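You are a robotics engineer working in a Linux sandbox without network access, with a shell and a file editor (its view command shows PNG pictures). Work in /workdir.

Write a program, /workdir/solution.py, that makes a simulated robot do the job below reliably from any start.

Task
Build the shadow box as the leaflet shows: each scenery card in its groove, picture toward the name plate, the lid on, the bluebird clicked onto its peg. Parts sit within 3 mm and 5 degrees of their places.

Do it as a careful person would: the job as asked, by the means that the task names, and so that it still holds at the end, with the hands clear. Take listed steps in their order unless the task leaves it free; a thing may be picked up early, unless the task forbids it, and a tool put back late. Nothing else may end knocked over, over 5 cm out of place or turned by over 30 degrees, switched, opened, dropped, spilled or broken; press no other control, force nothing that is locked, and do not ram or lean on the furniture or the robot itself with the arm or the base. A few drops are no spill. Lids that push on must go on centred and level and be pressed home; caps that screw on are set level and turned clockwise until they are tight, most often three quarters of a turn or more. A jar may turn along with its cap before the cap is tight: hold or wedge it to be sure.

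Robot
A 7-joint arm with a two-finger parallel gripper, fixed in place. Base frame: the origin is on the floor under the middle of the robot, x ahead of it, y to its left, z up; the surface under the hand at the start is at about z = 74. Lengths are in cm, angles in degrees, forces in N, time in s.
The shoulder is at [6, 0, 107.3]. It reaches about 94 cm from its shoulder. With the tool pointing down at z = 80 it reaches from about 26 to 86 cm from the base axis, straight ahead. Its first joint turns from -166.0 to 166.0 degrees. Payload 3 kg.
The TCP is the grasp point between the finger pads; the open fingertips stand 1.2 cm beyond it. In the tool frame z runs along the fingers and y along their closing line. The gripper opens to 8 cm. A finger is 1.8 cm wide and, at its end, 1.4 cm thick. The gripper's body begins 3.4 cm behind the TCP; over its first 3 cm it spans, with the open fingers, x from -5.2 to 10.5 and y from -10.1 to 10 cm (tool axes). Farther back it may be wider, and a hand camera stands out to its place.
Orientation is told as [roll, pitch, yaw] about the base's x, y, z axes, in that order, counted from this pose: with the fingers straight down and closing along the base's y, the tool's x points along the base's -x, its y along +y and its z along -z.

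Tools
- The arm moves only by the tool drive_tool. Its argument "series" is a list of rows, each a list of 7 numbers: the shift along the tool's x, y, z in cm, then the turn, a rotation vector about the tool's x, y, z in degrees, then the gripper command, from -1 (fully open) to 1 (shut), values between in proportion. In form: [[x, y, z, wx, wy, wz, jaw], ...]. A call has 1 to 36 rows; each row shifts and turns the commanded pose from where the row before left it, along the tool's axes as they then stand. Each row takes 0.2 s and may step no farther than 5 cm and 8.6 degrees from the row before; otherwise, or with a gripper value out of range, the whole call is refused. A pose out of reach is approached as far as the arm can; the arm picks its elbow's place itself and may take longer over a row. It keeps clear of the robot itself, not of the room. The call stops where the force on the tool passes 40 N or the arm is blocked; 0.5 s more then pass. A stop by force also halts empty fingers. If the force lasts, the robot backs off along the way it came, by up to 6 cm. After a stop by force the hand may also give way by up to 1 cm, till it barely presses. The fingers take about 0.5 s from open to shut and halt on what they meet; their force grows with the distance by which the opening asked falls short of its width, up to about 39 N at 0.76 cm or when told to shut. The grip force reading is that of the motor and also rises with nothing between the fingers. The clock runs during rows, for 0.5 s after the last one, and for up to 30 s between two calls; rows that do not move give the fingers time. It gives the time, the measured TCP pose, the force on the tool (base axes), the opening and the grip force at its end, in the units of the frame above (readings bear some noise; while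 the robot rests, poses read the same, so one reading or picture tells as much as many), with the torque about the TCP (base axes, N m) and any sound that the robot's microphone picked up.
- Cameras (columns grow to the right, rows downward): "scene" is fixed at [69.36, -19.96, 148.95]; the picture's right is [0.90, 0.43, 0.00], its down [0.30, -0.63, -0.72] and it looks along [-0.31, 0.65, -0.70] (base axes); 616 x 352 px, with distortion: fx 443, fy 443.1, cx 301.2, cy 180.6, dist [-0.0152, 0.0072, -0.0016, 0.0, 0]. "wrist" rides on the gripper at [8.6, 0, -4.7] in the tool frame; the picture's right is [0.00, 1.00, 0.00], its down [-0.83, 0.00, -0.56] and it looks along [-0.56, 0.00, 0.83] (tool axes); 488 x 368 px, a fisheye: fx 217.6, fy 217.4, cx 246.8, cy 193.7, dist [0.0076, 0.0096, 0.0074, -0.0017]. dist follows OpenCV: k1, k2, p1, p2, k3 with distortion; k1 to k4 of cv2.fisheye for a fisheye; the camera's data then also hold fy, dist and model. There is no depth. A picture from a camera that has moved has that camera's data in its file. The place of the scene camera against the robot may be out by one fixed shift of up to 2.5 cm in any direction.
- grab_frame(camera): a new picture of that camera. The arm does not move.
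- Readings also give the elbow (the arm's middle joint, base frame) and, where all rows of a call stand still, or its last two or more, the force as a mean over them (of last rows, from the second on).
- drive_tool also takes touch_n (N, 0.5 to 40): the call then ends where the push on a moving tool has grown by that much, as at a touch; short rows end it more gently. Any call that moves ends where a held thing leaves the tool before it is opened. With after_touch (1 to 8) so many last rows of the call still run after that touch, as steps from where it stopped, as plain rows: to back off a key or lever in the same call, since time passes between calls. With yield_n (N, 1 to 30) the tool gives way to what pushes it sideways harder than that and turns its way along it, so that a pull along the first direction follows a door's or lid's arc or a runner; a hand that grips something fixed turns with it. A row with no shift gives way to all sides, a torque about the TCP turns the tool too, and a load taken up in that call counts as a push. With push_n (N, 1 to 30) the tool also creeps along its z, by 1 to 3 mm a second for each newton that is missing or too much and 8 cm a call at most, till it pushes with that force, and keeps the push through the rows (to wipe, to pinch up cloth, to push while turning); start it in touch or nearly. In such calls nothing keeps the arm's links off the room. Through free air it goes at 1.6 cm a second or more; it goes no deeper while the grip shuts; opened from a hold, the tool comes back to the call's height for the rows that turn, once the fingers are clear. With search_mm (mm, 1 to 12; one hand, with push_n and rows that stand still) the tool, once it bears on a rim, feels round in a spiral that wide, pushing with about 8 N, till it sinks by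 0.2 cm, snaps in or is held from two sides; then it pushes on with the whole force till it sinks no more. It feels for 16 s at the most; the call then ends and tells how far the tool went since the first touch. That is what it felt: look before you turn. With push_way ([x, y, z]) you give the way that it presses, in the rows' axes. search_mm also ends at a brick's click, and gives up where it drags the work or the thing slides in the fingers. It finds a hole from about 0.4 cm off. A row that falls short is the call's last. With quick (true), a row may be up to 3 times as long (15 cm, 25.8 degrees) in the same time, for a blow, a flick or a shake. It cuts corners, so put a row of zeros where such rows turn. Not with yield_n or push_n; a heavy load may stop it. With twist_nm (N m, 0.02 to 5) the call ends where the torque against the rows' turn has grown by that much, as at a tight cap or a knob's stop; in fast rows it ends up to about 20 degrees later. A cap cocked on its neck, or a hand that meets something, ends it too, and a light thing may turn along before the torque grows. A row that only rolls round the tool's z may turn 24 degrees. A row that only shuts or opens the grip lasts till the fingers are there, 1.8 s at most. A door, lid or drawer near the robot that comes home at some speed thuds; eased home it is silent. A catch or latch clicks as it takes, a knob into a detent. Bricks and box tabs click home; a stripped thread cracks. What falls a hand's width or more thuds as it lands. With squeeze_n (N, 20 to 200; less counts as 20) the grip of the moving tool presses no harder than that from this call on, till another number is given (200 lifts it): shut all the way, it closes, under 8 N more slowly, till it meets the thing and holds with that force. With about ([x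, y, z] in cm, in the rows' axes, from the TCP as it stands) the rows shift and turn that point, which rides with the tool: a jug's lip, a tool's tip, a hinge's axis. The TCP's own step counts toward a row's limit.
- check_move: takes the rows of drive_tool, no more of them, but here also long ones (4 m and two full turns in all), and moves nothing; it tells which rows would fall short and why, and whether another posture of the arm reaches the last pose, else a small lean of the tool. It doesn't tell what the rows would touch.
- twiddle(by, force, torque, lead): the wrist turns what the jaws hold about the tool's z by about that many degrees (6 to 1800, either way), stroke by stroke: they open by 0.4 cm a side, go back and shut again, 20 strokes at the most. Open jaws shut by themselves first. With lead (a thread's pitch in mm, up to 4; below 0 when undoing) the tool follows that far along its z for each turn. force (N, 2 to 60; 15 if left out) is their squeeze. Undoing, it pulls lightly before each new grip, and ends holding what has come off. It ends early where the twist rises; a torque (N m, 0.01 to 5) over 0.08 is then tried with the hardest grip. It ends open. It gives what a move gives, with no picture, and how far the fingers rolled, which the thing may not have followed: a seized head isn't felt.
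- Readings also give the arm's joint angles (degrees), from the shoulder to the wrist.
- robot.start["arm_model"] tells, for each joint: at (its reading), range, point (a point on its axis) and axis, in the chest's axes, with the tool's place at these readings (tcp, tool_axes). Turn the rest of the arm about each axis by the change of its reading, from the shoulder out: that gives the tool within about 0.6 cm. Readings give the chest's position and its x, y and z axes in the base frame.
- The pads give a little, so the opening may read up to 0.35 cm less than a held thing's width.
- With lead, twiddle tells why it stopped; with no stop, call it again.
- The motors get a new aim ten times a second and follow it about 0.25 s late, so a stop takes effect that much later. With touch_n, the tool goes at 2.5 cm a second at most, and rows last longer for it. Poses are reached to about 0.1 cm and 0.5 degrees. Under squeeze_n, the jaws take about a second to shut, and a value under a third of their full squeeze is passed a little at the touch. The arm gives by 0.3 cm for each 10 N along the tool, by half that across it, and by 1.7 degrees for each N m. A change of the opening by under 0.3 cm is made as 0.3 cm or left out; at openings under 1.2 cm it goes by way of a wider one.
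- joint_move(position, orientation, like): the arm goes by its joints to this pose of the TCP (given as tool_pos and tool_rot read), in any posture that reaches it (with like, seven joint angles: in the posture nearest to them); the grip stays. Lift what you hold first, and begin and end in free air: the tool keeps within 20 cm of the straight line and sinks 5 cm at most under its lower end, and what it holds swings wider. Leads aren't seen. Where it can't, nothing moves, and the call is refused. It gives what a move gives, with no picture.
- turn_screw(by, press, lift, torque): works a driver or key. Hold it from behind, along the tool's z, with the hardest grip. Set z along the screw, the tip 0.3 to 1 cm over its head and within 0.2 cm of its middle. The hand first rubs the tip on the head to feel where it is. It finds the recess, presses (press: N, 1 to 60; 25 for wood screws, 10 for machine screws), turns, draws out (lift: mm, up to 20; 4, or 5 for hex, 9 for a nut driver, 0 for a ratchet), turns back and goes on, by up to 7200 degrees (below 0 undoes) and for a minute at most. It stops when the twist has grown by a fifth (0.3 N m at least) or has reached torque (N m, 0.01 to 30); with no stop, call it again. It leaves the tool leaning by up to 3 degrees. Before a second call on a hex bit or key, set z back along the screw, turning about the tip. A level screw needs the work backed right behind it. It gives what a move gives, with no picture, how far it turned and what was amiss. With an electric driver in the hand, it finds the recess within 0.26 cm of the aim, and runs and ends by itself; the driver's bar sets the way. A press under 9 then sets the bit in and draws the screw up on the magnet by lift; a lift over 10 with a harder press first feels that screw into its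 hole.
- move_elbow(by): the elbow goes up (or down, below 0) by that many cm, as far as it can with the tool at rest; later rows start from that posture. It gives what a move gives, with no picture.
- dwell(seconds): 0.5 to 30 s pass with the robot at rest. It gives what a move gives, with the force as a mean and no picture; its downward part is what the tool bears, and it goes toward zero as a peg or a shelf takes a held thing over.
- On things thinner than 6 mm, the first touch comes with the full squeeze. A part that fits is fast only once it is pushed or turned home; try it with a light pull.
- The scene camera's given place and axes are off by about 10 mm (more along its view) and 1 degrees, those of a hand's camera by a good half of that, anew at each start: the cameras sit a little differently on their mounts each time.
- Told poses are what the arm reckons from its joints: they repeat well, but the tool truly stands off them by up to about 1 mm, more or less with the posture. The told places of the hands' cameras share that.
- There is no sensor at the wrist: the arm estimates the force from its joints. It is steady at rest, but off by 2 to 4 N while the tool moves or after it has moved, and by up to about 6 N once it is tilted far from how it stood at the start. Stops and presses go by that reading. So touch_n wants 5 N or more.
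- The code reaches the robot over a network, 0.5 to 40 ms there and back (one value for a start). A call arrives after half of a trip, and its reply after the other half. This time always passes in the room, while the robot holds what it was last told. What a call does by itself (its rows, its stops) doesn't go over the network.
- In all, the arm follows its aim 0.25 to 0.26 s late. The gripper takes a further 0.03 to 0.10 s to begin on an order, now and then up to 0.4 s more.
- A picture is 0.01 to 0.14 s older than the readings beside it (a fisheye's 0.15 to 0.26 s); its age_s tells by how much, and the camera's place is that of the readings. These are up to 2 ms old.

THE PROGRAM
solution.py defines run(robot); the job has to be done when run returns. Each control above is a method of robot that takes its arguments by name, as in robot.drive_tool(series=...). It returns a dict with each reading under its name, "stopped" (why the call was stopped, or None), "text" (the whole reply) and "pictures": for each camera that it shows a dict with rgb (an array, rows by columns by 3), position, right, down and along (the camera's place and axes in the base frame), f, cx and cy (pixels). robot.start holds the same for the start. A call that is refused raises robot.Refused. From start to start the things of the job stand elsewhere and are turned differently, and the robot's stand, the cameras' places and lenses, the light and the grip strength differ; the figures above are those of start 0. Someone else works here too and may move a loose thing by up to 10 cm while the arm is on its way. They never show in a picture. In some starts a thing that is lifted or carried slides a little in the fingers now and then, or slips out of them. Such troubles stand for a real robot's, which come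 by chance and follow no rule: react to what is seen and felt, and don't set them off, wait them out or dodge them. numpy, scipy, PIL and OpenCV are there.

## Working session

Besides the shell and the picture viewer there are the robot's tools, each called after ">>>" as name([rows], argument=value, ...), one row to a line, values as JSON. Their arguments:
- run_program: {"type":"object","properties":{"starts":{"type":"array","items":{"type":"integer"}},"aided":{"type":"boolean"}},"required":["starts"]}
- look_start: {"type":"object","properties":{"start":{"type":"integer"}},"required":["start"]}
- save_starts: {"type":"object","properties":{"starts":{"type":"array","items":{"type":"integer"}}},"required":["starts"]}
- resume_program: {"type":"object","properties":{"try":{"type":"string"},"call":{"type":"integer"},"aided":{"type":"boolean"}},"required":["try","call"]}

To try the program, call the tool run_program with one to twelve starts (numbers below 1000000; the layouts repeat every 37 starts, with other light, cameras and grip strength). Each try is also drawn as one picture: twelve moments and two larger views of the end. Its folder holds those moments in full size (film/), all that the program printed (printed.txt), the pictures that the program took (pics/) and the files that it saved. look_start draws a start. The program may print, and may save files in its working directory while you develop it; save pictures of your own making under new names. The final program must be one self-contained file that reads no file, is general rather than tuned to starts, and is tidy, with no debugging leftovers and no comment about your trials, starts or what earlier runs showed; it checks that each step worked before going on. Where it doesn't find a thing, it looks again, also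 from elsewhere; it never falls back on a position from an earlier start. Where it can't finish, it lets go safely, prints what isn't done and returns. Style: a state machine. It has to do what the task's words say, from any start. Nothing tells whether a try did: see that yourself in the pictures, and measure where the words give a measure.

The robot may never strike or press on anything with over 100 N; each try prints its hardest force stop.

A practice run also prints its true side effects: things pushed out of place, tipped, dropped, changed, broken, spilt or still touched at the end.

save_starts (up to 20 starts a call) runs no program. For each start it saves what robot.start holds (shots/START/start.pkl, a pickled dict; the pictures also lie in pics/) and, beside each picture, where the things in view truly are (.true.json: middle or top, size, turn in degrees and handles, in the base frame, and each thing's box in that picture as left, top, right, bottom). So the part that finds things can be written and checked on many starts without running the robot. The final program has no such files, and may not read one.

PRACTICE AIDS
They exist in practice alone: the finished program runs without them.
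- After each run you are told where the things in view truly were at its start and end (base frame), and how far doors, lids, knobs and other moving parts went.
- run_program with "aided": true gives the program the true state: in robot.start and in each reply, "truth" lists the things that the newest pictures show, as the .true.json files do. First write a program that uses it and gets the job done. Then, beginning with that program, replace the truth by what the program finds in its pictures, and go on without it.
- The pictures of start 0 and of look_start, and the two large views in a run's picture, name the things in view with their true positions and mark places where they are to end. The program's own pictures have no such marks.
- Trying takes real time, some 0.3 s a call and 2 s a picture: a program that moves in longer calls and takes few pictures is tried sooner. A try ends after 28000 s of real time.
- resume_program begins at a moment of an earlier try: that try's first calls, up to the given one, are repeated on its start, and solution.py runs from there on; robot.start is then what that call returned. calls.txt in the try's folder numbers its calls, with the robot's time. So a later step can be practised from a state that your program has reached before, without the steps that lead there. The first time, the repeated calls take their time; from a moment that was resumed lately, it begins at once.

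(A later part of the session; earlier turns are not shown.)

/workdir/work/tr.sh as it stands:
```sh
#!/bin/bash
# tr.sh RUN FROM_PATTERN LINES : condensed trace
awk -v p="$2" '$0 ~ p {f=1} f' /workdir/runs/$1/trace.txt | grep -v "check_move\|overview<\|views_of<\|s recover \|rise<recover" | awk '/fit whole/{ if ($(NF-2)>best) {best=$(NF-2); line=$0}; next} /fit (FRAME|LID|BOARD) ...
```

>>> run_program(starts=[15,18,19,20,21,22,24,25,26,27,28,31], aided=true)

```text
start 15: the program ran to its end; ended at 396 s after 234 calls; force stops 0; side effects: none; picture: runs/037_start15/film.png
truly, at the start (base frame, cm): shadow box frame middle [40.0, 38.7, 80.7], turned -47.0 degrees; blue scenery card middle [23.7, 70.7, 79.9], turned -47.0 degrees; purple scenery card middle [24.4, 49.4, 79.9], turned -47.0 degrees; teal scenery card middle [13.5, 61.1, 79.9], turned -47.0 degrees; green scenery card middle [34.6, 58.9, 79.9], turned -47.0 degrees; brown scenery card middle [19.1, 44.5, 79.9], turned -47.0 degrees; yellow scenery card middle [18.6, 65.9, 79.9], turned -47.0 degrees; red scenery card middle [29.3, 54.0, 79.9], turned -47.0 degrees; shadow box lid middle [51.6, 20.4, 77.1], turned 124.0 degrees; wooden bluebird middle [57.5, 7.8, 75.9], turned 58.0 degrees; shadow box project board middle [39.5, 38.3, 75.2], turned -47.0 degrees; shadow box leaflet middle [55.5, 67.3, 87.3], turned -44.0 degrees
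truly, at the end (base frame, cm): shadow box frame middle [40.0, 38.7, 80.7], turned -47.0 degrees; blue scenery card middle [45.9, 44.2, 81.5], turned -47.0 degrees; purple scenery card middle [44.1, 42.6, 81.5], turned -47.0 degrees; teal scenery card middle [42.4, 41.0, 81.5], turned -47.0 degrees; green scenery card middle [40.6, 39.3, 81.5], turned -47.0 degrees; brown scenery card middle [38.9, 37.7, 81.5], turned -47.0 degrees; yellow scenery card middle [37.1, 36.0, 81.5], turned -47.0 degrees; red scenery card middle [35.3, 34.5, 81.5], turned -47.0 degrees; shadow box lid middle [40.7, 39.2, 88.0], turned 133.0 degrees; wooden bluebird middle [40.7, 39.2, 91.1], turned -47.0 degrees; shadow box project board middle [39.5, 38.3, 75.2], turned -47.0 degrees; shadow box leaflet middle [55.5, 67.3, 87.3], turned -44.0 degrees
The shadow box is built.
SETBACKS [] heard [('press<press_bird', 'snap')]
cpu 19 s, calls 234, views 63

start 18: the program ran to its end; ended at 461 s after 240 calls; force stops 0; side effects: none; picture: runs/037_start18/film.png
truly, at the start (base frame, cm): shadow box frame middle [37.0, 40.5, 80.7], turned 134.0 degrees; blue scenery card middle [22.0, 70.9, 79.9], turned -45.0 degrees; purple scenery card middle [23.4, 49.7, 79.9], turned -45.0 degrees; teal scenery card middle [12.1, 61.0, 79.9], turned -45.0 degrees; green scenery card middle [33.3, 59.6, 79.9], turned -45.0 degrees; brown scenery card middle [18.3, 44.7, 79.9], turned -45.0 degrees; yellow scenery card middle [17.0, 66.0, 79.9], turned -45.0 degrees; red scenery card middle [28.2, 54.5, 79.9], turned -45.0 degrees; shadow box lid middle [48.3, 14.2, 77.1], turned 38.0 degrees; wooden bluebird middle [35.9, 21.3, 75.8], turned 3.0 degrees; shadow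 box project board middle [38.9, 39.1, 75.2], turned -45.0 degrees
truly, at the end (base frame, cm): shadow box frame middle [37.3, 40.5, 80.7], turned 134.0 degrees; blue scenery card middle [31.5, 34.9, 81.5], turned 134.0 degrees; purple scenery card middle [33.2, 36.5, 81.5], turned 134.0 degrees; teal scenery card middle [35.0, 38.2, 81.5], turned 134.0 degrees; green scenery card middle [36.7, 39.9, 81.5], turned 134.0 degrees; brown scenery card middle [38.4, 41.5, 81.5], turned 134.0 degrees; yellow scenery card middle [40.0, 43.2, 81.5], turned 134.0 degrees; red scenery card middle [41.8, 44.9, 81.5], turned 134.0 degrees; shadow box lid middle [36.7, 39.9, 88.0], turned -46.0 degrees; wooden bluebird middle [36.7, 39.9, 91.1], turned 134.0 degrees; shadow box project board middle [38.9, 39.1, 75.2], turned -45.0 degrees; shadow box leaflet middle [58.3, 60.0, 87.3], turned -41.0 degrees
The shadow box is built.
SETBACKS [] heard [('feel<peg_bird', 'snap')]
cpu 20 s, calls 240, views 63

start 19: the program ran to its end; ended at 394 s after 234 calls; force stops 0; side effects: none; picture: runs/037_start19/film.png
truly, at the start (base frame, cm): shadow box frame middle [42.7, 36.0, 80.7], turned -44.0 degrees; blue scenery card middle [24.7, 67.0, 79.9], turned -44.0 degrees; purple scenery card middle [26.5, 45.8, 79.9], turned -44.0 degrees; teal scenery card middle [15.0, 56.9, 79.9], turned -44.0 degrees; green scenery card middle [36.2, 55.9, 79.9], turned -44.0 degrees; brown scenery card middle [21.6, 40.7, 79.9], turned -44.0 degrees; yellow scenery card middle [19.8, 61.9, 79.9], turned -44.0 degrees; red scenery card middle [31.2, 50.7, 79.9], turned -44.0 degrees; shadow box lid middle [48.1, 16.7, 77.1], turned 136.0 degrees; wooden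 bluebird middle [65.3, 12.9, 75.9], turned -108.0 degrees
truly, at the end (base frame, cm): shadow box frame middle [42.5, 36.1, 80.7], turned -44.0 degrees; blue scenery card middle [48.1, 41.9, 81.5], turned -44.0 degrees; purple scenery card middle [46.5, 40.2, 81.5], turned -44.0 degrees; teal scenery card middle [44.8, 38.5, 81.5], turned -44.0 degrees; green scenery card middle [43.1, 36.8, 81.5], turned -44.0 degrees; brown scenery card middle [41.4, 35.1, 81.5], turned -44.0 degrees; yellow scenery card middle [39.9, 33.3, 81.5], turned -44.0 degrees; red scenery card middle [38.2, 31.6, 81.5], turned -44.0 degrees; shadow box lid middle [43.1, 36.9, 88.0], turned 136.0 degrees; wooden bluebird middle [43.1, 36.9, 91.1], turned -44.0 degrees; shadow box project board middle [42.3, 35.5, 75.2], turned -44.0 degrees; shadow box leaflet middle [67.5, 57.6, 87.3], turned -57.0 degrees
The shadow box is built.
SETBACKS [] heard [('feel<peg_bird', 'snap')]
cpu 20 s, calls 234, views 63

start 20: the program ran to its end; ended at 391 s after 234 calls; force stops 0; side effects: none; picture: runs/037_start20/film.png
truly, at the start (base frame, cm): shadow box frame middle [43.3, 42.4, 80.7], turned -45.0 degrees; blue scenery card middle [25.9, 73.8, 79.9], turned -45.0 degrees; purple scenery card middle [27.3, 52.6, 79.9], turned -45.0 degrees; teal scenery card middle [16.0, 63.9, 79.9], turned -45.0 degrees; green scenery card middle [37.2, 62.5, 79.9], turned -45.0 degrees; brown scenery card middle [22.3, 47.5, 79.9], turned -45.0 degrees; yellow scenery card middle [20.9, 68.8, 79.9], turned -45.0 degrees; red scenery card middle [32.1, 57.4, 79.9], turned -45.0 degrees; shadow box lid middle [61.5, 31.9, 77.1], turned 156.0 degrees; wooden bluebird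 middle [56.4, 8.0, 75.8], turned -50.0 degrees; shadow box project board middle [42.9, 42.0, 75.2], turned -45.0 degrees
truly, at the end (base frame, cm): shadow box frame middle [43.4, 42.4, 80.7], turned -45.0 degrees; blue scenery card middle [49.1, 48.2, 81.5], turned -45.0 degrees; purple scenery card middle [47.4, 46.5, 81.5], turned -45.0 degrees; teal scenery card middle [45.7, 44.8, 81.5], turned -45.0 degrees; green scenery card middle [44.0, 43.1, 81.5], turned -45.0 degrees; brown scenery card middle [42.3, 41.4, 81.5], turned -45.0 degrees; yellow scenery card middle [40.7, 39.7, 81.5], turned -45.0 degrees; red scenery card middle [39.0, 38.0, 81.5], turned -45.0 degrees; shadow box lid middle [44.0, 43.2, 88.0], turned 135.0 degrees; wooden bluebird middle [44.0, 43.2, 91.1], turned -45.0 degrees; shadow box project board middle [42.9, 42.0, 75.2], turned -45.0 degrees; shadow box leaflet middle [69.9, 61.8, 87.3], turned -50.0 degrees
The shadow box is built.
SETBACKS [] heard [('feel<peg_bird', 'snap')]
cpu 20 s, calls 234, views 63

start 21: the program ran to its end; ended at 488 s after 263 calls; force stops 0; side effects: none; picture: runs/037_start21/film.png
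truly, at the start (base frame, cm): shadow box frame middle [38.8, 51.0, 80.7], turned 138.0 degrees; blue scenery card middle [23.5, 80.9, 79.9], turned -44.0 degrees; purple scenery card middle [25.4, 59.7, 79.9], turned -44.0 degrees; teal scenery card middle [13.8, 70.7, 79.9], turned -44.0 degrees; green scenery card middle [35.1, 69.8, 79.9], turned -44.0 degrees; brown scenery card middle [20.5, 54.5, 79.9], turned -43.0 degrees; yellow scenery card middle [18.7, 75.8, 79.9], turned -44.0 degrees; red scenery card middle [30.1, 64.6, 79.9], turned -44.0 degrees; shadow box lid middle [58.0, 30.0, 77.1], turned 113.0 degrees; wooden bluebird middle [66.6, 17.5, 75.9], turned 23.0 degrees
truly, at the end (base frame, cm): shadow box frame middle [38.8, 50.4, 80.7], turned 139.0 degrees; blue scenery card middle [33.4, 44.3, 81.5], turned 139.0 degrees; purple scenery card middle [35.0, 46.0, 81.5], turned 139.0 degrees; teal scenery card middle [36.6, 47.8, 81.5], turned 139.0 degrees; green scenery card middle [38.2, 49.7, 81.5], turned 139.0 degrees; brown scenery card middle [39.8, 51.5, 81.5], turned 139.0 degrees; yellow scenery card middle [41.4, 53.3, 81.5], turned 139.0 degrees; red scenery card middle [42.9, 55.1, 81.5], turned 139.0 degrees; shadow box lid middle [38.2, 49.8, 88.0], turned 139.0 degrees; wooden bluebird middle [38.2, 49.8, 91.1], turned 138.0 degrees; shadow box project board middle [41.3, 49.5, 75.2], turned -44.0 degrees; shadow box leaflet middle [55.1, 79.3, 87.3], turned -39.0 degrees
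The shadow box is built.
SETBACKS [] heard [('seek<peg_bird', 'snap')]
cpu 22 s, calls 263, views 67

start 22: the program ran to its end; ended at 595 s after 355 calls; force stops 0; side effects: none; picture: runs/037_start22/film.png
truly, at the start (base frame, cm): shadow box frame middle [48.3, 43.1, 80.7], turned -46.0 degrees; blue scenery card middle [31.3, 74.6, 79.9], turned -46.0 degrees; purple scenery card middle [32.5, 53.4, 79.9], turned -46.0 degrees; teal scenery card middle [21.3, 64.9, 79.9], turned -46.0 degrees; green scenery card middle [42.5, 63.2, 79.9], turned -46.0 degrees; brown scenery card middle [27.4, 48.4, 79.9], turned -46.0 degrees; yellow scenery card middle [26.3, 69.8, 79.9], turned -46.0 degrees; red scenery card middle [37.3, 58.2, 79.9], turned -46.0 degrees; shadow box lid middle [64.0, 29.0, 77.1], turned -46.0 degrees; wooden bluebird middle [53.4, 19.5, 75.9], turned 45.0 degrees; shadow box project board middle [47.9, 42.7, 75.2], turned -46.0 degrees
truly, at the end (base frame, cm): shadow box frame middle [48.0, 42.6, 80.7], turned -45.0 degrees; blue scenery card middle [53.7, 48.3, 81.5], turned -45.0 degrees; purple scenery card middle [52.0, 46.6, 81.5], turned -45.0 degrees; teal scenery card middle [50.2, 44.9, 81.5], turned -45.0 degrees; green scenery card middle [48.5, 43.3, 81.5], turned -45.0 degrees; brown scenery card middle [46.8, 41.6, 81.5], turned -45.0 degrees; yellow scenery card middle [45.1, 39.9, 81.5], turned -45.0 degrees; red scenery card middle [37.5, 58.3, 79.9], turned -46.0 degrees; shadow box lid middle [64.0, 29.1, 77.1], turned -46.0 degrees; wooden bluebird middle [53.4, 19.5, 75.9], turned 45.0 degrees; shadow box project board middle [47.9, 42.7, 75.2], turned -46.0 degrees; shadow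 box leaflet middle [62.6, 74.4, 87.3], turned -50.0 degrees
Not done: red, lid, bird
SETBACKS [('slot_card', 'purple', 'stopped in row 4: the held thing left the tool; the commanded pose is '), ('pick_card', 'green', 'stopped in row 7: the held thing left the tool; the commanded pose is '), ('slot_card', 'red', 'the card does not go into its groove'), ('slot_card', 'red', 'the card does not go into its groove'), ('slot_card', 'red', 'the card does not go into its groove'), ('slot_card', 'red', 'the card does not go into its groove'), ('slot_card', 'red', 'the card does not go into its groove'), ('slot_card', 'red', 'the card does not go into its groove'), ('slot_card', 'red', 'the card does not go into its groove'), ('slot_card', 'red', 'the card does not go into its groove')] heard []
cpu 61 s, calls 355, views 96

start 24: the program ran to its end; ended at 482 s after 277 calls; force stops 0; side effects: none; picture: runs/037_start24/film.png
truly, at the start (base frame, cm): shadow box frame middle [37.8, 46.4, 80.7], turned -47.0 degrees; blue scenery card middle [21.6, 78.4, 79.9], turned -47.0 degrees; purple scenery card middle [22.2, 57.2, 79.9], turned -47.0 degrees; teal scenery card middle [11.3, 68.9, 79.9], turned -47.0 degrees; green scenery card middle [32.5, 66.7, 79.9], turned -47.0 degrees; brown scenery card middle [16.9, 52.3, 79.9], turned -47.0 degrees; yellow scenery card middle [16.5, 73.7, 79.9], turned -47.0 degrees; red scenery card middle [27.2, 61.8, 79.9], turned -47.0 degrees; shadow box lid middle [53.0, 31.9, 77.1], turned -47.0 degrees; wooden bluebird middle [41.7, 22.3, 75.9], turned 160.0 degrees; shadow box project board middle [37.3, 46.0, 75.2], turned -47.0 degrees
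truly, at the end (base frame, cm): shadow box frame middle [37.8, 46.3, 80.7], turned -47.0 degrees; blue scenery card middle [43.7, 51.8, 81.5], turned -47.0 degrees; purple scenery card middle [42.0, 50.3, 81.5], turned -47.0 degrees; teal scenery card middle [40.2, 48.6, 81.5], turned -47.0 degrees; green scenery card middle [38.5, 47.0, 81.5], turned -47.0 degrees; brown scenery card middle [36.7, 45.2, 81.5], turned -47.0 degrees; yellow scenery card middle [34.9, 43.8, 81.5], turned -47.0 degrees; red scenery card middle [33.2, 42.1, 81.5], turned -47.0 degrees; shadow box lid middle [38.5, 46.9, 88.0], turned -47.0 degrees; wooden bluebird middle [38.5, 46.9, 91.1], turned -47.0 degrees; shadow box project board middle [37.3, 46.0, 75.2], turned -47.0 degrees; shadow box leaflet middle [60.1, 70.1, 87.3], turned -50.0 degrees
The shadow box is built.
SETBACKS [('set_down_bird', 'bird', 'stopped in row 5: the held thing left the tool; the commanded pose is ')] heard [('set_down_bird', 'thud'), ('feel<peg_bird', 'snap')]
cpu 24 s, calls 277, views 71

start 25: the program ran to its end; ended at 429 s after 254 calls; force stops 0; side effects: none; picture: runs/037_start25/film.png
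truly, at the start (base frame, cm): shadow box frame middle [35.9, 29.2, 80.7], turned -57.0 degrees; blue scenery card middle [21.9, 67.3, 79.9], turned -42.0 degrees; purple scenery card middle [24.4, 46.2, 79.9], turned -42.0 degrees; teal scenery card middle [12.5, 56.9, 79.9], turned -42.0 degrees; green scenery card middle [33.8, 56.6, 79.9], turned -42.0 degrees; brown scenery card middle [19.7, 40.9, 79.9], turned -42.0 degrees; yellow scenery card middle [17.2, 62.1, 79.9], turned -42.0 degrees; red scenery card middle [29.0, 51.3, 79.9], turned -42.0 degrees; shadow box lid middle [57.5, 23.9, 77.1], turned -42.0 degrees; wooden bluebird middle [52.8, 6.5, 75.9], turned -176.0 degrees; shadow box project board middle [40.6, 36.4, 75.2], turned -42.0 degrees
truly, at the end (base frame, cm): shadow box frame middle [35.9, 29.2, 80.7], turned -57.0 degrees; blue scenery card middle [42.6, 33.6, 81.5], turned -57.0 degrees; purple scenery card middle [40.6, 32.3, 81.5], turned -57.0 degrees; teal scenery card middle [38.6, 31.0, 81.5], turned -57.0 degrees; green scenery card middle [36.6, 29.8, 81.5], turned -57.0 degrees; brown scenery card middle [34.6, 28.4, 81.5], turned -57.0 degrees; yellow scenery card middle [32.5, 27.1, 81.5], turned -57.0 degrees; red scenery card middle [30.5, 25.9, 81.5], turned -57.0 degrees; shadow box lid middle [36.6, 29.8, 88.0], turned -57.0 degrees; wooden bluebird middle [36.6, 29.8, 91.1], turned -57.0 degrees; shadow box project board middle [40.6, 36.5, 75.2], turned -42.0 degrees
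The shadow box is built.
SETBACKS [] heard [('feel<peg_bird', 'snap')]
cpu 21 s, calls 254, views 67

start 26: the program ran to its end; ended at 410 s after 243 calls; force stops 0; side effects: none; picture: runs/037_start26/film.png
truly, at the start (base frame, cm): shadow box frame middle [28.1, 50.7, 80.7], turned -44.0 degrees; blue scenery card middle [10.2, 81.8, 79.9], turned -44.0 degrees; purple scenery card middle [11.9, 60.6, 79.9], turned -44.0 degrees; teal scenery card middle [0.4, 71.8, 79.9], turned -44.0 degrees; green scenery card middle [21.7, 70.7, 79.9], turned -44.0 degrees; brown scenery card middle [7.0, 55.5, 79.9], turned -44.0 degrees; yellow scenery card middle [5.3, 76.8, 79.9], turned -44.0 degrees; red scenery card middle [16.7, 65.5, 79.9], turned -44.0 degrees; shadow box lid middle [44.1, 37.1, 77.1], turned -44.0 degrees; wooden bluebird middle [54.4, 32.6, 75.9], turned -128.0 degrees; shadow box project board middle [27.7, 50.3, 75.2], turned -44.0 degrees
truly, at the end (base frame, cm): shadow box frame middle [28.1, 50.7, 80.7], turned -44.0 degrees; blue scenery card middle [33.7, 56.6, 81.5], turned -44.0 degrees; purple scenery card middle [32.0, 54.8, 81.5], turned -44.0 degrees; teal scenery card middle [30.3, 53.1, 81.5], turned -44.0 degrees; green scenery card middle [28.7, 51.4, 81.5], turned -44.0 degrees; brown scenery card middle [27.0, 49.7, 81.5], turned -44.0 degrees; yellow scenery card middle [25.4, 48.0, 81.5], turned -44.0 degrees; red scenery card middle [23.6, 46.2, 81.5], turned -44.0 degrees; shadow box lid middle [28.6, 51.4, 88.0], turned -44.0 degrees; wooden bluebird middle [28.6, 51.4, 91.1], turned -44.0 degrees; shadow box project board middle [27.7, 50.3, 75.2], turned -44.0 degrees; shadow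 box leaflet middle [48.7, 74.8, 87.3], turned -34.0 degrees
The shadow box is built.
SETBACKS [] heard [('seek<peg_bird', 'snap')]
cpu 20 s, calls 243, views 63

start 27: the program ran to its end; ended at 450 s after 261 calls; force stops 0; side effects: none; picture: runs/037_start27/film.png
truly, at the start (base frame, cm): shadow box frame middle [41.3, 50.5, 80.7], turned -45.0 degrees; blue scenery card middle [23.6, 81.8, 79.9], turned -45.0 degrees; purple scenery card middle [25.2, 60.6, 79.9], turned -45.0 degrees; teal scenery card middle [13.8, 71.8, 79.9], turned -45.0 degrees; green scenery card middle [35.0, 70.5, 79.9], turned -45.0 degrees; brown scenery card middle [20.2, 55.5, 79.9], turned -44.0 degrees; yellow scenery card middle [18.7, 76.8, 79.9], turned -45.0 degrees; red scenery card middle [30.0, 65.4, 79.9], turned -45.0 degrees; shadow box lid middle [62.2, 38.7, 77.1], turned -122.0 degrees; wooden bluebird middle [46.7, 28.7, 75.9], turned 151.0 degrees; shadow box project board middle [40.9, 50.1, 75.2], turned -45.0 degrees
truly, at the end (base frame, cm): shadow box frame middle [41.2, 50.3, 80.7], turned -44.0 degrees; blue scenery card middle [46.9, 56.1, 81.5], turned -44.0 degrees; purple scenery card middle [45.2, 54.4, 81.5], turned -44.0 degrees; teal scenery card middle [43.5, 52.7, 81.5], turned -44.0 degrees; green scenery card middle [41.8, 51.0, 81.5], turned -44.0 degrees; brown scenery card middle [40.2, 49.2, 81.5], turned -44.0 degrees; yellow scenery card middle [38.5, 47.6, 81.5], turned -44.0 degrees; red scenery card middle [36.8, 45.8, 81.5], turned -44.0 degrees; shadow box lid middle [41.9, 51.0, 88.0], turned 136.0 degrees; wooden bluebird middle [41.9, 51.0, 91.1], turned -44.0 degrees; shadow box project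 board middle [40.9, 50.1, 75.2], turned -45.0 degrees; shadow box leaflet middle [52.9, 81.0, 87.3], turned -47.0 degrees
The shadow box is built.
SETBACKS [] heard [('seek<peg_bird', 'snap')]
cpu 22 s, calls 261, views 67

start 28: the program ran to its end; ended at 531 s after 295 calls; force stops 0; side effects: none; picture: runs/037_start28/film.png
truly, at the start (base frame, cm): shadow box frame middle [43.1, 33.5, 80.7], turned -128.0 degrees; blue scenery card middle [23.2, 65.8, 79.9], turned -42.0 degrees; purple scenery card middle [25.7, 44.7, 79.9], turned -42.0 degrees; teal scenery card middle [13.8, 55.4, 79.9], turned -42.0 degrees; green scenery card middle [35.1, 55.1, 79.9], turned -42.0 degrees; brown scenery card middle [21.0, 39.4, 79.9], turned -42.0 degrees; yellow scenery card middle [18.5, 60.6, 79.9], turned -42.0 degrees; red scenery card middle [30.3, 49.8, 79.9], turned -42.0 degrees; shadow box lid middle [65.0, 20.7, 77.1], turned 79.0 degrees; wooden bluebird middle [61.0, -1.3, 75.9], turned 70.0 degrees; shadow box project board middle [41.8, 34.9, 75.2], turned -42.0 degrees; shadow box leaflet middle [63.2, 55.5, 87.3], turned -46.0 degrees
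truly, at the end (base frame, cm): shadow box frame middle [43.2, 33.4, 80.7], turned -128.0 degrees; blue scenery card middle [49.6, 28.5, 81.5], turned -128.0 degrees; purple scenery card middle [47.7, 29.9, 81.5], turned -128.0 degrees; teal scenery card middle [45.8, 31.5, 81.5], turned -128.0 degrees; green scenery card middle [43.9, 32.9, 81.5], turned -128.0 degrees; brown scenery card middle [42.0, 34.4, 81.5], turned -128.0 degrees; yellow scenery card middle [40.1, 35.7, 81.5], turned -128.0 degrees; red scenery card middle [38.3, 37.3, 81.5], turned -128.0 degrees; shadow box lid middle [43.9, 32.9, 88.0], turned -128.0 degrees; wooden bluebird middle [43.9, 32.9, 91.1], turned -128.0 degrees; shadow box project board middle [41.8, 34.9, 75.2], turned -42.0 degrees; shadow box leaflet middle [63.2, 55.5, 87.3], turned -46.0 degrees
The shadow box is built.
SETBACKS [('seat_lid', 'lid', 'stopped in row 4: the held thing left the tool; the commanded pose is '), ('set_down_bird', 'bird', 'stopped in row 14: the held thing left the tool; the commanded pose is')] heard [('set_down_bird', 'thud'), ('feel<peg_bird', 'snap')]
cpu 30 s, calls 295, views 79

start 31: the program ran to its end; ended at 657 s after 377 calls; force stops 0; side effects: none; picture: runs/037_start31/film.png
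truly, at the start (base frame, cm): shadow box frame middle [50.9, 39.6, 80.7], turned -136.0 degrees; blue scenery card middle [37.1, 76.5, 79.9], turned -47.0 degrees; purple scenery card middle [38.0, 55.3, 79.9], turned -47.0 degrees; teal scenery card middle [27.0, 66.9, 79.9], turned -47.0 degrees; green scenery card middle [48.2, 64.9, 79.9], turned -47.0 degrees; brown scenery card middle [32.8, 50.4, 79.9], turned -46.0 degrees; yellow scenery card middle [32.1, 71.7, 79.9], turned -47.0 degrees; red scenery card middle [42.9, 60.0, 79.9], turned -47.0 degrees; shadow box lid middle [68.7, 20.2, 77.1], turned 135.0 degrees; wooden bluebird middle [74.5, 7.8, 75.8], turned 8.0 degrees
truly, at the end (base frame, cm): shadow box frame middle [51.0, 39.7, 80.7], turned -136.0 degrees; blue scenery card middle [63.6, 31.7, 76.5], turned -173.0 degrees; purple scenery card middle [55.1, 35.7, 81.5], turned -136.0 degrees; teal scenery card middle [53.4, 37.4, 81.5], turned -136.0 degrees; green scenery card middle [51.7, 39.1, 81.5], turned -136.0 degrees; brown scenery card middle [49.9, 40.7, 81.5], turned -135.0 degrees; yellow scenery card middle [48.4, 42.5, 81.5], turned -135.0 degrees; red scenery card middle [41.1, 53.9, 76.6], turned -105.0 degrees; shadow box lid middle [68.7, 20.2, 77.1], turned 135.0 degrees; wooden bluebird middle [74.5, 7.8, 75.8], turned 9.0 degrees; shadow box project board middle [53.3, 44.3, 75.2], turned -47.0 degrees; shadow box leaflet middle [83.6, 59.3, 87.3], turned -57.0 degrees
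Not done: blue, red, lid, bird
SETBACKS [('regrip_card', 'blue', 'there is no room to stand the card'), ('regrip_card', 'blue', 'there is no room to stand the card'), ('regrip_card', 'blue', 'there is no room to stand the card'), ('regrip_card', 'blue', 'there is no room to stand the card'), ('recover', 'blue', 'stopped in row 4: the held thing left the tool; the commanded pose is '), ('slot_card', 'red', 'stopped in row 13: the held thing left the tool; the commanded pose is'), ('pinch_card', 'red', 'the fingers did not get hold'), ('pinch_card', 'red', 'the fingers did not get hold'), ('pinch_card', 'red', 'the fingers did not get hold'), ('pinch_card', 'red', 'the fingers did not get hold'), ('pinch_card', 'red', 'the fingers did not get hold'), ('pinch_card', 'red', 'the fingers did not get hold'), ('pinch_card', 'red', 'the fingers did not get hold')] heard [('overview<recover', 'thud'), ('slot_card', 'thud')]
cpu 99 s, calls 377, views 100
```

```bash
cd /workdir; grep -n "^==\|SETBACK" runs/037_start22/trace.txt | awk '{printf "%s | ", $0} END {print ""}' | sed -e 's/[0-9]*:== //g' | cut -c1-2500; work/tr.sh 037_start22 "pick_card red" 52 | cut -c1-175
```

```text
[0] survey blue @0 | [1] pick_card blue @22 | [2] slot_card blue @32 | [3] check_card blue @41 | [4] pick_card purple @43 | [5] slot_card purple @53 | 85:!! SETBACK slot_card purple stopped in row 4: the held thing left the tool; the commanded pose is now the measured one | [6] recover purple @54 | [7] find_card purple @63 | [8] pick_card purple @72 | [9] slot_card purple @82 | [10] check_card purple @91 | [11] pick_card teal @93 | [12] slot_card teal @103 | [13] check_card teal @112 | [14] pick_card green @114 | 230:!! SETBACK pick_card green stopped in row 7: the held thing left the tool; the commanded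 pose is now the measured one | [15] recover green @124 | [16] find_card green @133 | [17] pick_card green @142 | [18] slot_card green @152 | [19] check_card green @161 | [20] pick_card brown @163 | [21] slot_card brown @173 | [22] check_card brown @182 | [23] pick_card yellow @184 | [24] slot_card yellow @194 | [25] check_card yellow @203 | [26] pick_card red @205 | [27] slot_card red @215 | 410:!! SETBACK slot_card red the card does not go into its groove | [28] recover red @224 | [29] slot_card red @233 | 467:!! SETBACK slot_card red the card does not go into its groove | [30] recover red @242 | [31] slot_card red @251 | 524:!! SETBACK slot_card red the card does not go into its groove | [32] recover red @260 | [33] slot_card red @269 | 581:!! SETBACK slot_card red the card does not go into its groove | [34] recover red @278 | [35] slot_card red @287 | 638:!! SETBACK slot_card red the card does not go into its groove | [36] recover red @296 | [37] slot_card red @305 | 695:!! SETBACK slot_card red the card does not go into its groove | [38] recover red @314 | [39] slot_card red @323 | 752:!! SETBACK slot_card red the card does not go into its groove | [40] recover red @332 | [41] slot_card red @341 | 809:!! SETBACK slot_card red the card does not go into its groove | [42] give_up red @350 | 
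== [26] pick_card red @205
#207 332s pick_card 8r  p[32.78, 53.72, 92.04] r[0.2, 0.2, 134.4] F[1.1, -0.4, -2.8] w7.99 q7 -74.0  
#209 334s pick_card 4r  p[35.74, 56.59, 91.19] r[-0.1, -0.1, 134.4] F[0.0, -0.8, -0.9] w7.99 q7 -75.9  
  fit red v[57, 58] pick_card at [37.37 58.45 74.88] yaw -45.78 lean 4.29 moved [-0.2  -0.02  0.03 -0.29 -0.01 -0.13] score 0.27 n 462
  fit red v[57, 58] pick_card at [37.37 58.37 74.9 ] yaw -44.66 lean 1.53 moved [-0.14 -0.08  0.04  0.47 -0.01  1.  ] score 0.29 n 460
  fit red v[57, 58] pick_card at [37.63 58.65 74.87] yaw -43.22 lean 2.64 moved [-0.16  0.3   0.02  2.64 -0.01  2.43] score 0.41 n 459
  fit red v[57, 58] pick_card at [37.56 58.35 74.89] yaw -45.84 lean 3.38 moved [ 0.    0.05  0.04  1.38 -0.01 -0.18] score 0.89 n 437
  fit red v[57, 58] pick_card at [37.56 58.36 74.89] yaw -45.83 lean 3.41 moved [-0.    0.05  0.04 -0.59 -0.01 -0.17] score 0.89 n 437
#211 335s take<pick_card 6r  p[37.56, 58.29, 87.17] r[-0.1, -0.1, 134.0] F[-0.3, 0.8, -1.3] w2.46 q7 -77.3  
#212 337s feel<take<pick_card 6r {t: 8.0} p[37.58, 58.41, 84.21] r[-0.1, 0.0, 134.0] F[0.4, -0.3, -0.9] w2.46 q7 -77.5  
#213 340s grip<shut_on<take 7r {sq: 20} p[37.54, 58.42, 84.21] r[0.1, -0.1, 134.1] F[0.5, -1.3, -1.3] w0.19 q7 -77.6  
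#214 341s grip<shut_on<take 5r {sq: 200} p[37.53, 58.41, 84.22] r[0.1, -0.1, 134.2] F[0.4, -1.1, -1.2] w0.19 q7 -77.7  
#215 343s pick_card 7r  p[37.58, 58.47, 86.41] r[0.1, -0.1, 134.1] F[0.8, -0.7, -2.3] w0.19 q7 -77.2  
== [27] slot_card red @215
#216 346s slot_card 13r  p[40.95, 41.5, 99.01] r[-0.1, -0.1, 134.2] F[0.9, 0.4, -2.0] w0.19 q7 -85.5  
  fit FRAME v[59] fit_frame<track_frame<slot_card at [49.05 43.67 74.92] yaw -45.89 lean 0.01 moved [ 0.   -0.    0.    0.01  0.    0.01] score 0.82 n 930
  fit held v[59] fit_line<fit_held_card<fit_held_card at [41.   41.49 89.67] yaw -45.89 lean 0.34 moved [ 0.    0.02 -0.    0.22  0.   -0.06] score 0.48 n 237
  fit held v[59] fit_line<fit_held_card<fit_held_card at [41.27 41.16 89.93] yaw -46.15 lean 0.45 moved [-0.   -0.04  0.    0.11 -0.   -0.26] score 0.56 n 238
   HELD [ 0.43 -0.02  0.26  0.33  0.   -0.32] 0.56
#218 348s slot_card 5r  p[44.41, 38.35, 98.1] r[0.3, -7.9, 134.4] F[0.6, 0.7, -2.3] w0.19 q7 -99.6  
  fit FRAME v[60] fit_frame<track_frame<slot_card at [49.06 43.68 74.95] yaw -45.86 lean 0.01 moved [ 0.   -0.    0.    0.01  0.    0.01] score 0.86 n 802
#220 351s feel<slot_card 11r {t: 10} p[44.29, 38.36, 95.57] r[0.3, -7.9, 134.3] F[0.5, -0.1, -0.7] w0.19 q7 -100.9  
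#221 353s feel<slot_card 10r {t: 10} p[43.74, 38.88, 94.51] r[0.5, 0.0, 134.4] F[1.1, 0.3, -0.8] w0.19 q7 -91.1  
#222 356s feel<slot_card 19r {t: 10} p[43.62, 39.04, 91.53] r[0.6, -0.2, 134.0] F[0.6, -0.3, -0.4] w0.19 q7 -92.5 TOUCH@9
#223 357s feel<slot_card 12r {t: 10} p[43.6, 39.02, 91.4] r[0.6, -0.1, 134.1] F[0.5, -1.0, -1.4] w0.19 q7 -92.4 TOUCH@2
#224 359s rise<slot_card 7r  p[43.54, 39.06, 97.75] r[0.4, -0.1, 134.6] F[0.2, 0.7, -1.9] w0.19 q7 -90.4  
!! SETBACK slot_card red the card does not go into its groove
red: the card does not go into its groove
== [28] recover red @224
  fit BOARD v[61, 62, 63] fitted<track_board<recover at [47.96 42.59 74.87] yaw -45.59 lean 0.12 moved [ 0.05 -0.03  0.02  0.03  0.12  0.07] score 0.91 n 1589
== [29] slot_card red @233
#234 376s slot_card 12r  p[40.66, 41.95, 98.93] r[0.3, -0.5, 134.4] F[0.4, -0.5, -2.1] w0.19 q7 -85.6  
  fit FRAME v[64] fit_frame<track_frame<slot_card at [49.02 43.61 74.86] yaw -46.00 lean 0.01 moved [-0.    0.   -0.01  0.    0.01  0.  ] score 0.81 n 945
  fit held v[64] fit_line<fit_held_card<fit_held_card at [45.45 37.04 92.14] yaw -45.39 lean 39.59 moved [ 0.    0.09 -0.    1.34  0.    0.43] score 0.39 n 165
  fit held v[64] fit_line<fit_held_card<fit_held_card at [45.46 37.05 92.14] yaw -45.36 lean 39.60 moved [ 0.    0.01 -0.    0.14  0.    0.03] score 0.37 n 165
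   HELD [0.   0.1  0.   1.48 0.   0.46] 0.37
  fit held v[64] fit_line<fit_held_card<fit_held_card at [44.44 38.06 91.15] yaw -45.48 lean 29.59 moved [ 0.    0.07 -0.    1.01  0.    0.41] score 0.34 n 219
  fit held v[64] fit_line<fit_held_card<fit_held_card at [42.92 39.57 90.95] yaw -45.50 lean 18.26 moved [ 0.   -0.01  0.01  0.01  0.   -0.17] score 0.38 n 192
   HELD [-1.96  0.03  0.89  0.97 11.34  0.34] 0.38
  fit held v[64] fit_line<fit_held_card<fit_held_card at [43.29 39.15 90.43] yaw -46.28 lean 19.58 moved [ 0.    0.   -0.   -0.04  0.   -0.31] score 0.32 n 234
  fit held v[64] fit_line<fit_held_card<fit_held_card at [42.77 39.64 90.45] yaw -46.04 lean 15.79 moved [-0.   -0.03  0.   -0.05  0.    0.22] score 0.29 n 235
   HELD [-0.66 -0.03  0.26 -0.07  3.79 -0.08] 0.29
  fit held v[64] fit_line<fit_held_card<fit_held_card at [42.12 40.36 89.99] yaw -45.89 lean 9.58 moved [0.   0.   0.   0.03 0.   0.06] score 0.44 n 237
  fit held v[64] fit_line<fit_held_card<fit_held_card at [40.77 41.84 88.3 ] yaw -45.86 lean 3.36 moved [-0.    0.06  0.    0.67 -0.    0.03] score 0.46 n 238
   HELD [-2.25  0.06 -1.33  0.69 12.87  0.02] 0.46
  fit held v[64] fit_line<fit_held_card<fit_held_card at [40.89 41.61 89.85] yaw -46.05 lean 0.42 moved [-0.01 -0.01  0.   -0.02 -0.   -0.09] score 0.55 n 238
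  fit held v[64] fit_line<fit_held_card<fit_held_card at [40.86 41.65 89.82] yaw -45.97 lean 0.69 moved [-0.    0.01  0.    0.02 -0.    0.08] score 0.56 n 238
   HELD [-0.06 -0.   -0.03  0.    0.27 -0.02] 0.56
  fit held v[64] fit_line<fit_held_card<fit_held_card at [39.72 42.88 90.01] yaw -45.79 lean 10.42 moved [ 0.    0.03 -0.   -0.08  0.    0.17] score 0.38 n 215
  fit held v[64] fit_line<fit_held_card<fit_held_card at [40.41 42.17 89.43] yaw -45.42 lean 4.28 moved [-0.    0.01  0.   -0.31 -0.    0.37] score 0.50 n 237
   HELD [ 1.07  0.03 -0.39 -0.4  -6.16  0.52] 0.5
  fit held v[64] fit_line<fit_held_card<fit_held_card at [38.56 44.09 90.48] yaw -45.96 lean 20.42 moved [-0.    0.04 -0.    0.04  0.   -0.  ] score 0.34 n 194
```

```bash
cd /workdir; sed -n 140,320p src/50_match.py
```

```text
def search_outline(shape, level, views, area, half_length, half_width, count, screens=()):
    """Likely poses, up to a half turn, of a shape that stands on the area: by its edges at one level."""
    plan = Plan(area @ shift(z=level), half_length + 13, half_width + 13, 0.3)
    field, weight = 0, 1e-6
    for view in views:
        rgb, seen = plan.picture(view, screens)
        slope = cv2.Sobel(rgb, cv2.CV_32F, 1, 0) / 8 + 1j * cv2.Sobel(rgb, cv2.CV_32F, 0, 1) / 8
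        doubled = np.sum(slope ** 2, -1)
        trust = seen / np.sum((plan.points - view.eye) ** 2, -1) ** 2 * 1e6
        field, weight = field + trust * doubled / (np.abs(doubled) + 150), weight + trust
    field = [cv2.GaussianBlur(np.float32(part(field / weight)), None, 0.8) for part in (np.real, np.imag)]
    chosen = shape.usable & (np.abs(shape.spots[:, 2] - level) < 0.01)
    spots, tangents = shape.spots[chosen] @ [1, 1j, 0], shape.tangents[chosen] @ [1, 1j, 0]
    yaws, scores = np.arange(0, 180, 3.0), []
    for spin in np.exp(1j * np.radians(yaws)):
        kernel, cells = np.zeros((91, 91), complex), spots * spin / plan.cell
        np.add.at(kernel, (np.rint(cells.imag).astype(int) + 45, np.rint(cells.real).astype(int) + 45),
                  -(tangents * spin) ** 2)
        scores.append(correlate(field[0], kernel.real) + correlate(field[1], kernel.imag))
    scores = np.array(scores)
    scores[:, np.abs(plan.ys) > half_width] = scores[:, :, np.abs(plan.xs) > half_length] = -np.inf
    return [place @ shift(z=-level) for place in peaks(scores, plan, yaws, count, 2.0)]


def best_of(sightings):
    return max(sightings, key=lambda s: s.score * min(s.count, 60))


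def line_at(view, pixels, colour, breadth=1.0):
    """The colour at these pixels, and how clearly (0 to 1) the line of a card that shows edge-on runs through them."""
    across = view.sample(pixels[..., None, :] + breadth * grid((-6, -2, -1, 0, 1, 2, 6), 0, 0)[:, :2])
    unlike = np.minimum(*(unlikeness(across, np.multiply(CARD_COLOURS[colour], light)) for light in (1, 0.4)))
    contrast = np.minimum(unlike[..., 0], unlike[..., -1]) - unlike[..., 1:-1].min(-1)
    return across[..., 1:-1, :].mean(-2), np.clip(contrast / 0.15, 0, 1)


def line_end(view, card, colour, corners, inward):
    """Of these places for a corner of a card that shows edge-on, the one at which its line ends; or None."""
    middle = corners[len(corners) // 2]
    scale = norm(np.diff(view.pixels(apply(card, [middle, middle + 0.1 * inward])), axis=0)) / 0.1
    pixels = view.pixels(apply(card, corners[:, None] + np.arange(-5.5, 6)[:, None] / scale * inward))
    line, present = line_at(view, pixels, colour)
    clear = present[:, 7:].mean(1) - present[:, :5].mean(1)
    rough = np.argmax(clear - 0.05 * np.linalg.norm(corners - middle, axis=1))
    step = np.linalg.norm(line[:, 6:8].mean(1) - line[:, 4:6].mean(1), axis=-1)
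    near = np.linalg.norm(pixels[:, 6] - pixels[rough, 6], axis=1) < 3
    return corners[np.argmax(step * near)] if clear[rough] > 0.4 else None


def fit_held_card(view, card, colour, leeway=(2, 1, 0.5)):
    """The pose of a card in the fingers, which shows edge-on: from that line, and from where the line ends.

    leeway holds how far it may have shifted, slid down and turned about the pads.
    """
    def fit_line(start):
        return fit(HELD_CARD_SHAPES[colour], start, [view], (0.01, 0.15, 0.01, 1, 0.01, 1), (4, 3, 2))

    def moved(x):
        return card @ shift(x[0], 0, CARD_HEIGHT + x[1]) @ turn(y=x[2]) @ shift(z=-CARD_HEIGHT)

    def misses(x):
        rows = [view.pixels(apply(moved(x), corner))[1] - view.pixels(apply(card, end))[1]
                for corner, end in zip(corners, ends) if end is not None]
        return [*rows, *x / leeway]

    card, slides = fit_line(card).pose, np.arange(-2.5, 2.51, 0.02)
    side = np.sign(apply(inverse(card), view.eye)[0])
    half = CARD_WIDTH / 2 - 0.08  # the very tip of the line is too faint to show
    corners = np.array([(side * half, 0, 0), (-side * half, 0, CARD_HEIGHT)])
    ends = (line_end(view, card, colour, corners[0] + grid(slides, 0, 0), UP),
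            line_end(view, card, colour, corners[1] + grid(0, 0, slides), np.array([side, 0, 0])))
    return fit_line(moved(least_squares(misses, np.zeros(3)).x))


def fit_knocked_card(view, card, colour):
    """The same for a card that may have turned far about the pads."""
    side = np.sign(apply(inverse(card), view.eye)[0])
    pixels = view.pixels(apply(card, grid(side * np.arange(2, 13, 0.25), 0, 0)))
    present = np.maximum(*(line_at(view, pixels, colour, breadth)[1] for breadth in (1, 2.5))) - 0.5

    def merit(seen):
        end = view.pixels(apply(seen.pose, card_solid(colour).corners))[:, 1].min()
        return seen.score + np.mean(present * np.sign(pixels[:, 1] - end))

    return max((fit_held_card(view, card @ CARD_TOP @ turn(y=angle) @ inverse(CARD_TOP), colour, (0.1, 1, 12))
                for angle in range(-40, 41, 10)), key=merit)


def card_evidence(view, colour, board, screens):
    """A picture of 1 where this card shows and -1 where it does not.

    A card's back is as pale as the frame, the leaflet and the room, so it counts for less in front of those.
    """
    bench = np.min([unlikeness(view.rgb, c) for c in (MAT, TABLE, WOOD, WALNUT)], axis=0)
    front = np.min([unlikeness(view.rgb, np.multiply(CARD_COLOURS[colour], k)) for k in (1, 1.4)], axis=0)
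    front, back = (np.clip(12 * (np.minimum(bench, most) - unlike), -1, 1)
                   for unlike, most in ((front, 0.45), (unlikeness(view.rgb, CARD_BACK_LIT), 0.2)))
    rows, columns = front.shape
    ground = view.on_level(grid(np.arange(0, columns, 3), np.arange(0, rows, 3), 0)[:, :2], board[2, 3])
    plain = view.shows(ground, screens) & np.all(np.abs(apply(inverse(board), ground)[:, :2]) < (50, 19), axis=1)
    plain = cv2.erode(np.uint8(plain).reshape(-1, len(front[0, ::3])), np.ones((3, 3)))
    plain = cv2.resize(plain, (columns, rows), interpolation=cv2.INTER_NEAREST)
    return np.float32(np.maximum(front, np.minimum(back, 0.2 + plain)))


def search_card(colour, views, board, spot, screens):
    """Likely poses of a card that lies or leans anyhow near the spot: random ones, bred for a good match."""
    cell, count, kept, random = 0.5, 3000, 80, np.random.default_rng(len(views))
    span, levels = np.arange(-22, 22, cell), np.arange(-1.5, 15, cell)
    points = grid(span, span, levels) + (*spot[:2], board[2, 3])
    votes = np.mean([view.sample(view.pixels(points), card_evidence(view, colour, board, screens))
                     * view.shows(points, screens) for view in views], axis=0)
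    votes[np.any(np.abs(apply(inverse(board), points)[:, :2]) > (52, 22), axis=1)] = 0
    field = np.pad(votes.reshape(len(span), len(span), -1).transpose(1, 0, 2), 1)
    odds = np.exp(8 * votes.astype(float))

    probes = grid(np.arange(-7, 7.1), 0, np.arange(-0.6, 11, 0.93))
    solid = inside(pierced_card(colour), probes)
    hazy = (colour == "blue") & (np.abs(probes[:, 0]) < 5.5) & (np.abs(probes[:, 2] - 3.5) < 2.5)  # pale as the mat
    probes, solid = probes[~hazy] - CARD_MIDDLE, solid[~hazy]
    weights = np.where(solid, 1 / solid.sum(), -0.6 / (~solid).sum())

    out = []
    for tip, scatter in ((90, 6), (90, 6), (90, 20), (90, 50), (45, 15), (45, 15), (10, 10), (10, 10)):
        turns = Rotation.from_rotvec(random.choice((-tip, tip), (count, 1)) * (1, 0, 0), degrees=True)
        turns = Rotation.from_rotvec(random.uniform(0, 360, (count, 1)) * UP, degrees=True) * turns
        turns = Rotation.from_rotvec(random.normal(0, scatter, (count, 3)) * (1, 1, 0), degrees=True) * turns
        places = points[random.choice(len(points), count, p=odds / odds.sum())]
        places = places - turns.apply(random.choice(probes[solid], count))
        for spread in np.geomspace(1.5, 0.15, 15):
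            cells = (probes @ turns.as_matrix().transpose(0, 2, 1) + places[:, None] - points[0]) / cell + 1.5
            cells = np.clip(cells.astype(int), 0, np.array(field.shape) - 1)
            parents = np.tile(np.argsort(-field[tuple(cells.transpose(2, 0, 1))] @ weights)[:kept], 11)
            noise = random.normal(0, spread, (len(parents), 6))
            noise[:kept] = 0
            places = places[parents] + noise[:, :3]
            turns = Rotation.from_rotvec(10 * noise[:, 3:], degrees=True) * turns[parents]
        out.append(pose(places[0], turns[0].as_matrix()) @ pose(-CARD_MIDDLE))
    return out


def right_way_round(colour, card, before, views, screens):
    """Of the four poses with this outline, the one that the card's face and scenery bear out.

    Where they tell little, it is the one that is the right way up and has turned least from before.
    """
    probes = grid(np.linspace(-6, 6, 31), 0, np.linspace(0.65, 9.35, 26))
    border, solid = on_card_border(probes), inside(pierced_card(colour), probes)
    telling = solid != solid.reshape(31, 26)[::-1, ::-1].ravel()

    def merit(place):
        total, weight = 0, 0.3
        for view in views:
            points = apply(place, probes)
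            rgb, seen = view.sample(view.pixels(points)), view.shows(points, screens)
            if np.sum(seen & border) > 20:
                facing = -unit(apply(inverse(place), view.eye) - CARD_MIDDLE)[1]
                face = np.median(rgb[seen & border], axis=0)
                coloured = np.clip(5 * (unlikeness(face, CARD_BACK_LIT) - unlikeness(face, CARD_COLOURS[colour])), -1, 1)
                alike = np.clip(1 - np.linalg.norm(rgb - face, axis=1) / 70, 0, 1)
                scenery = np.sum((alike * (2 * solid - 1))[seen & telling]) / (np.sum(seen & telling) + 10)
                total, weight = total + facing * coloured + 3 * abs(facing) * scenery, weight + abs(facing)
        return total / weight + 0.15 * place[:3, 0] @ before[:3, 0] + 0.3 * place[2, 2]

    middle = card @ pose(CARD_MIDDLE)
    return max([card, *(middle @ turn(*axis) @ pose(-CARD_MIDDLE) for axis in 180 * np.eye(3))], key=merit)


def fit_loose_card(colour, start, before, views, screens):
    for _ in range(2):
        start = right_way_round(colour, start, before, views, screens)
        seen = fit(WHOLE_CARD_SHAPES[colour], start, views, (1, 1, 1, 8, 8, 8), (6, 4, 3, 2, 2), screens)
        start = seen.pose
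    return seen._replace(score=seen.score * min(seen.count / 300, 1))
```

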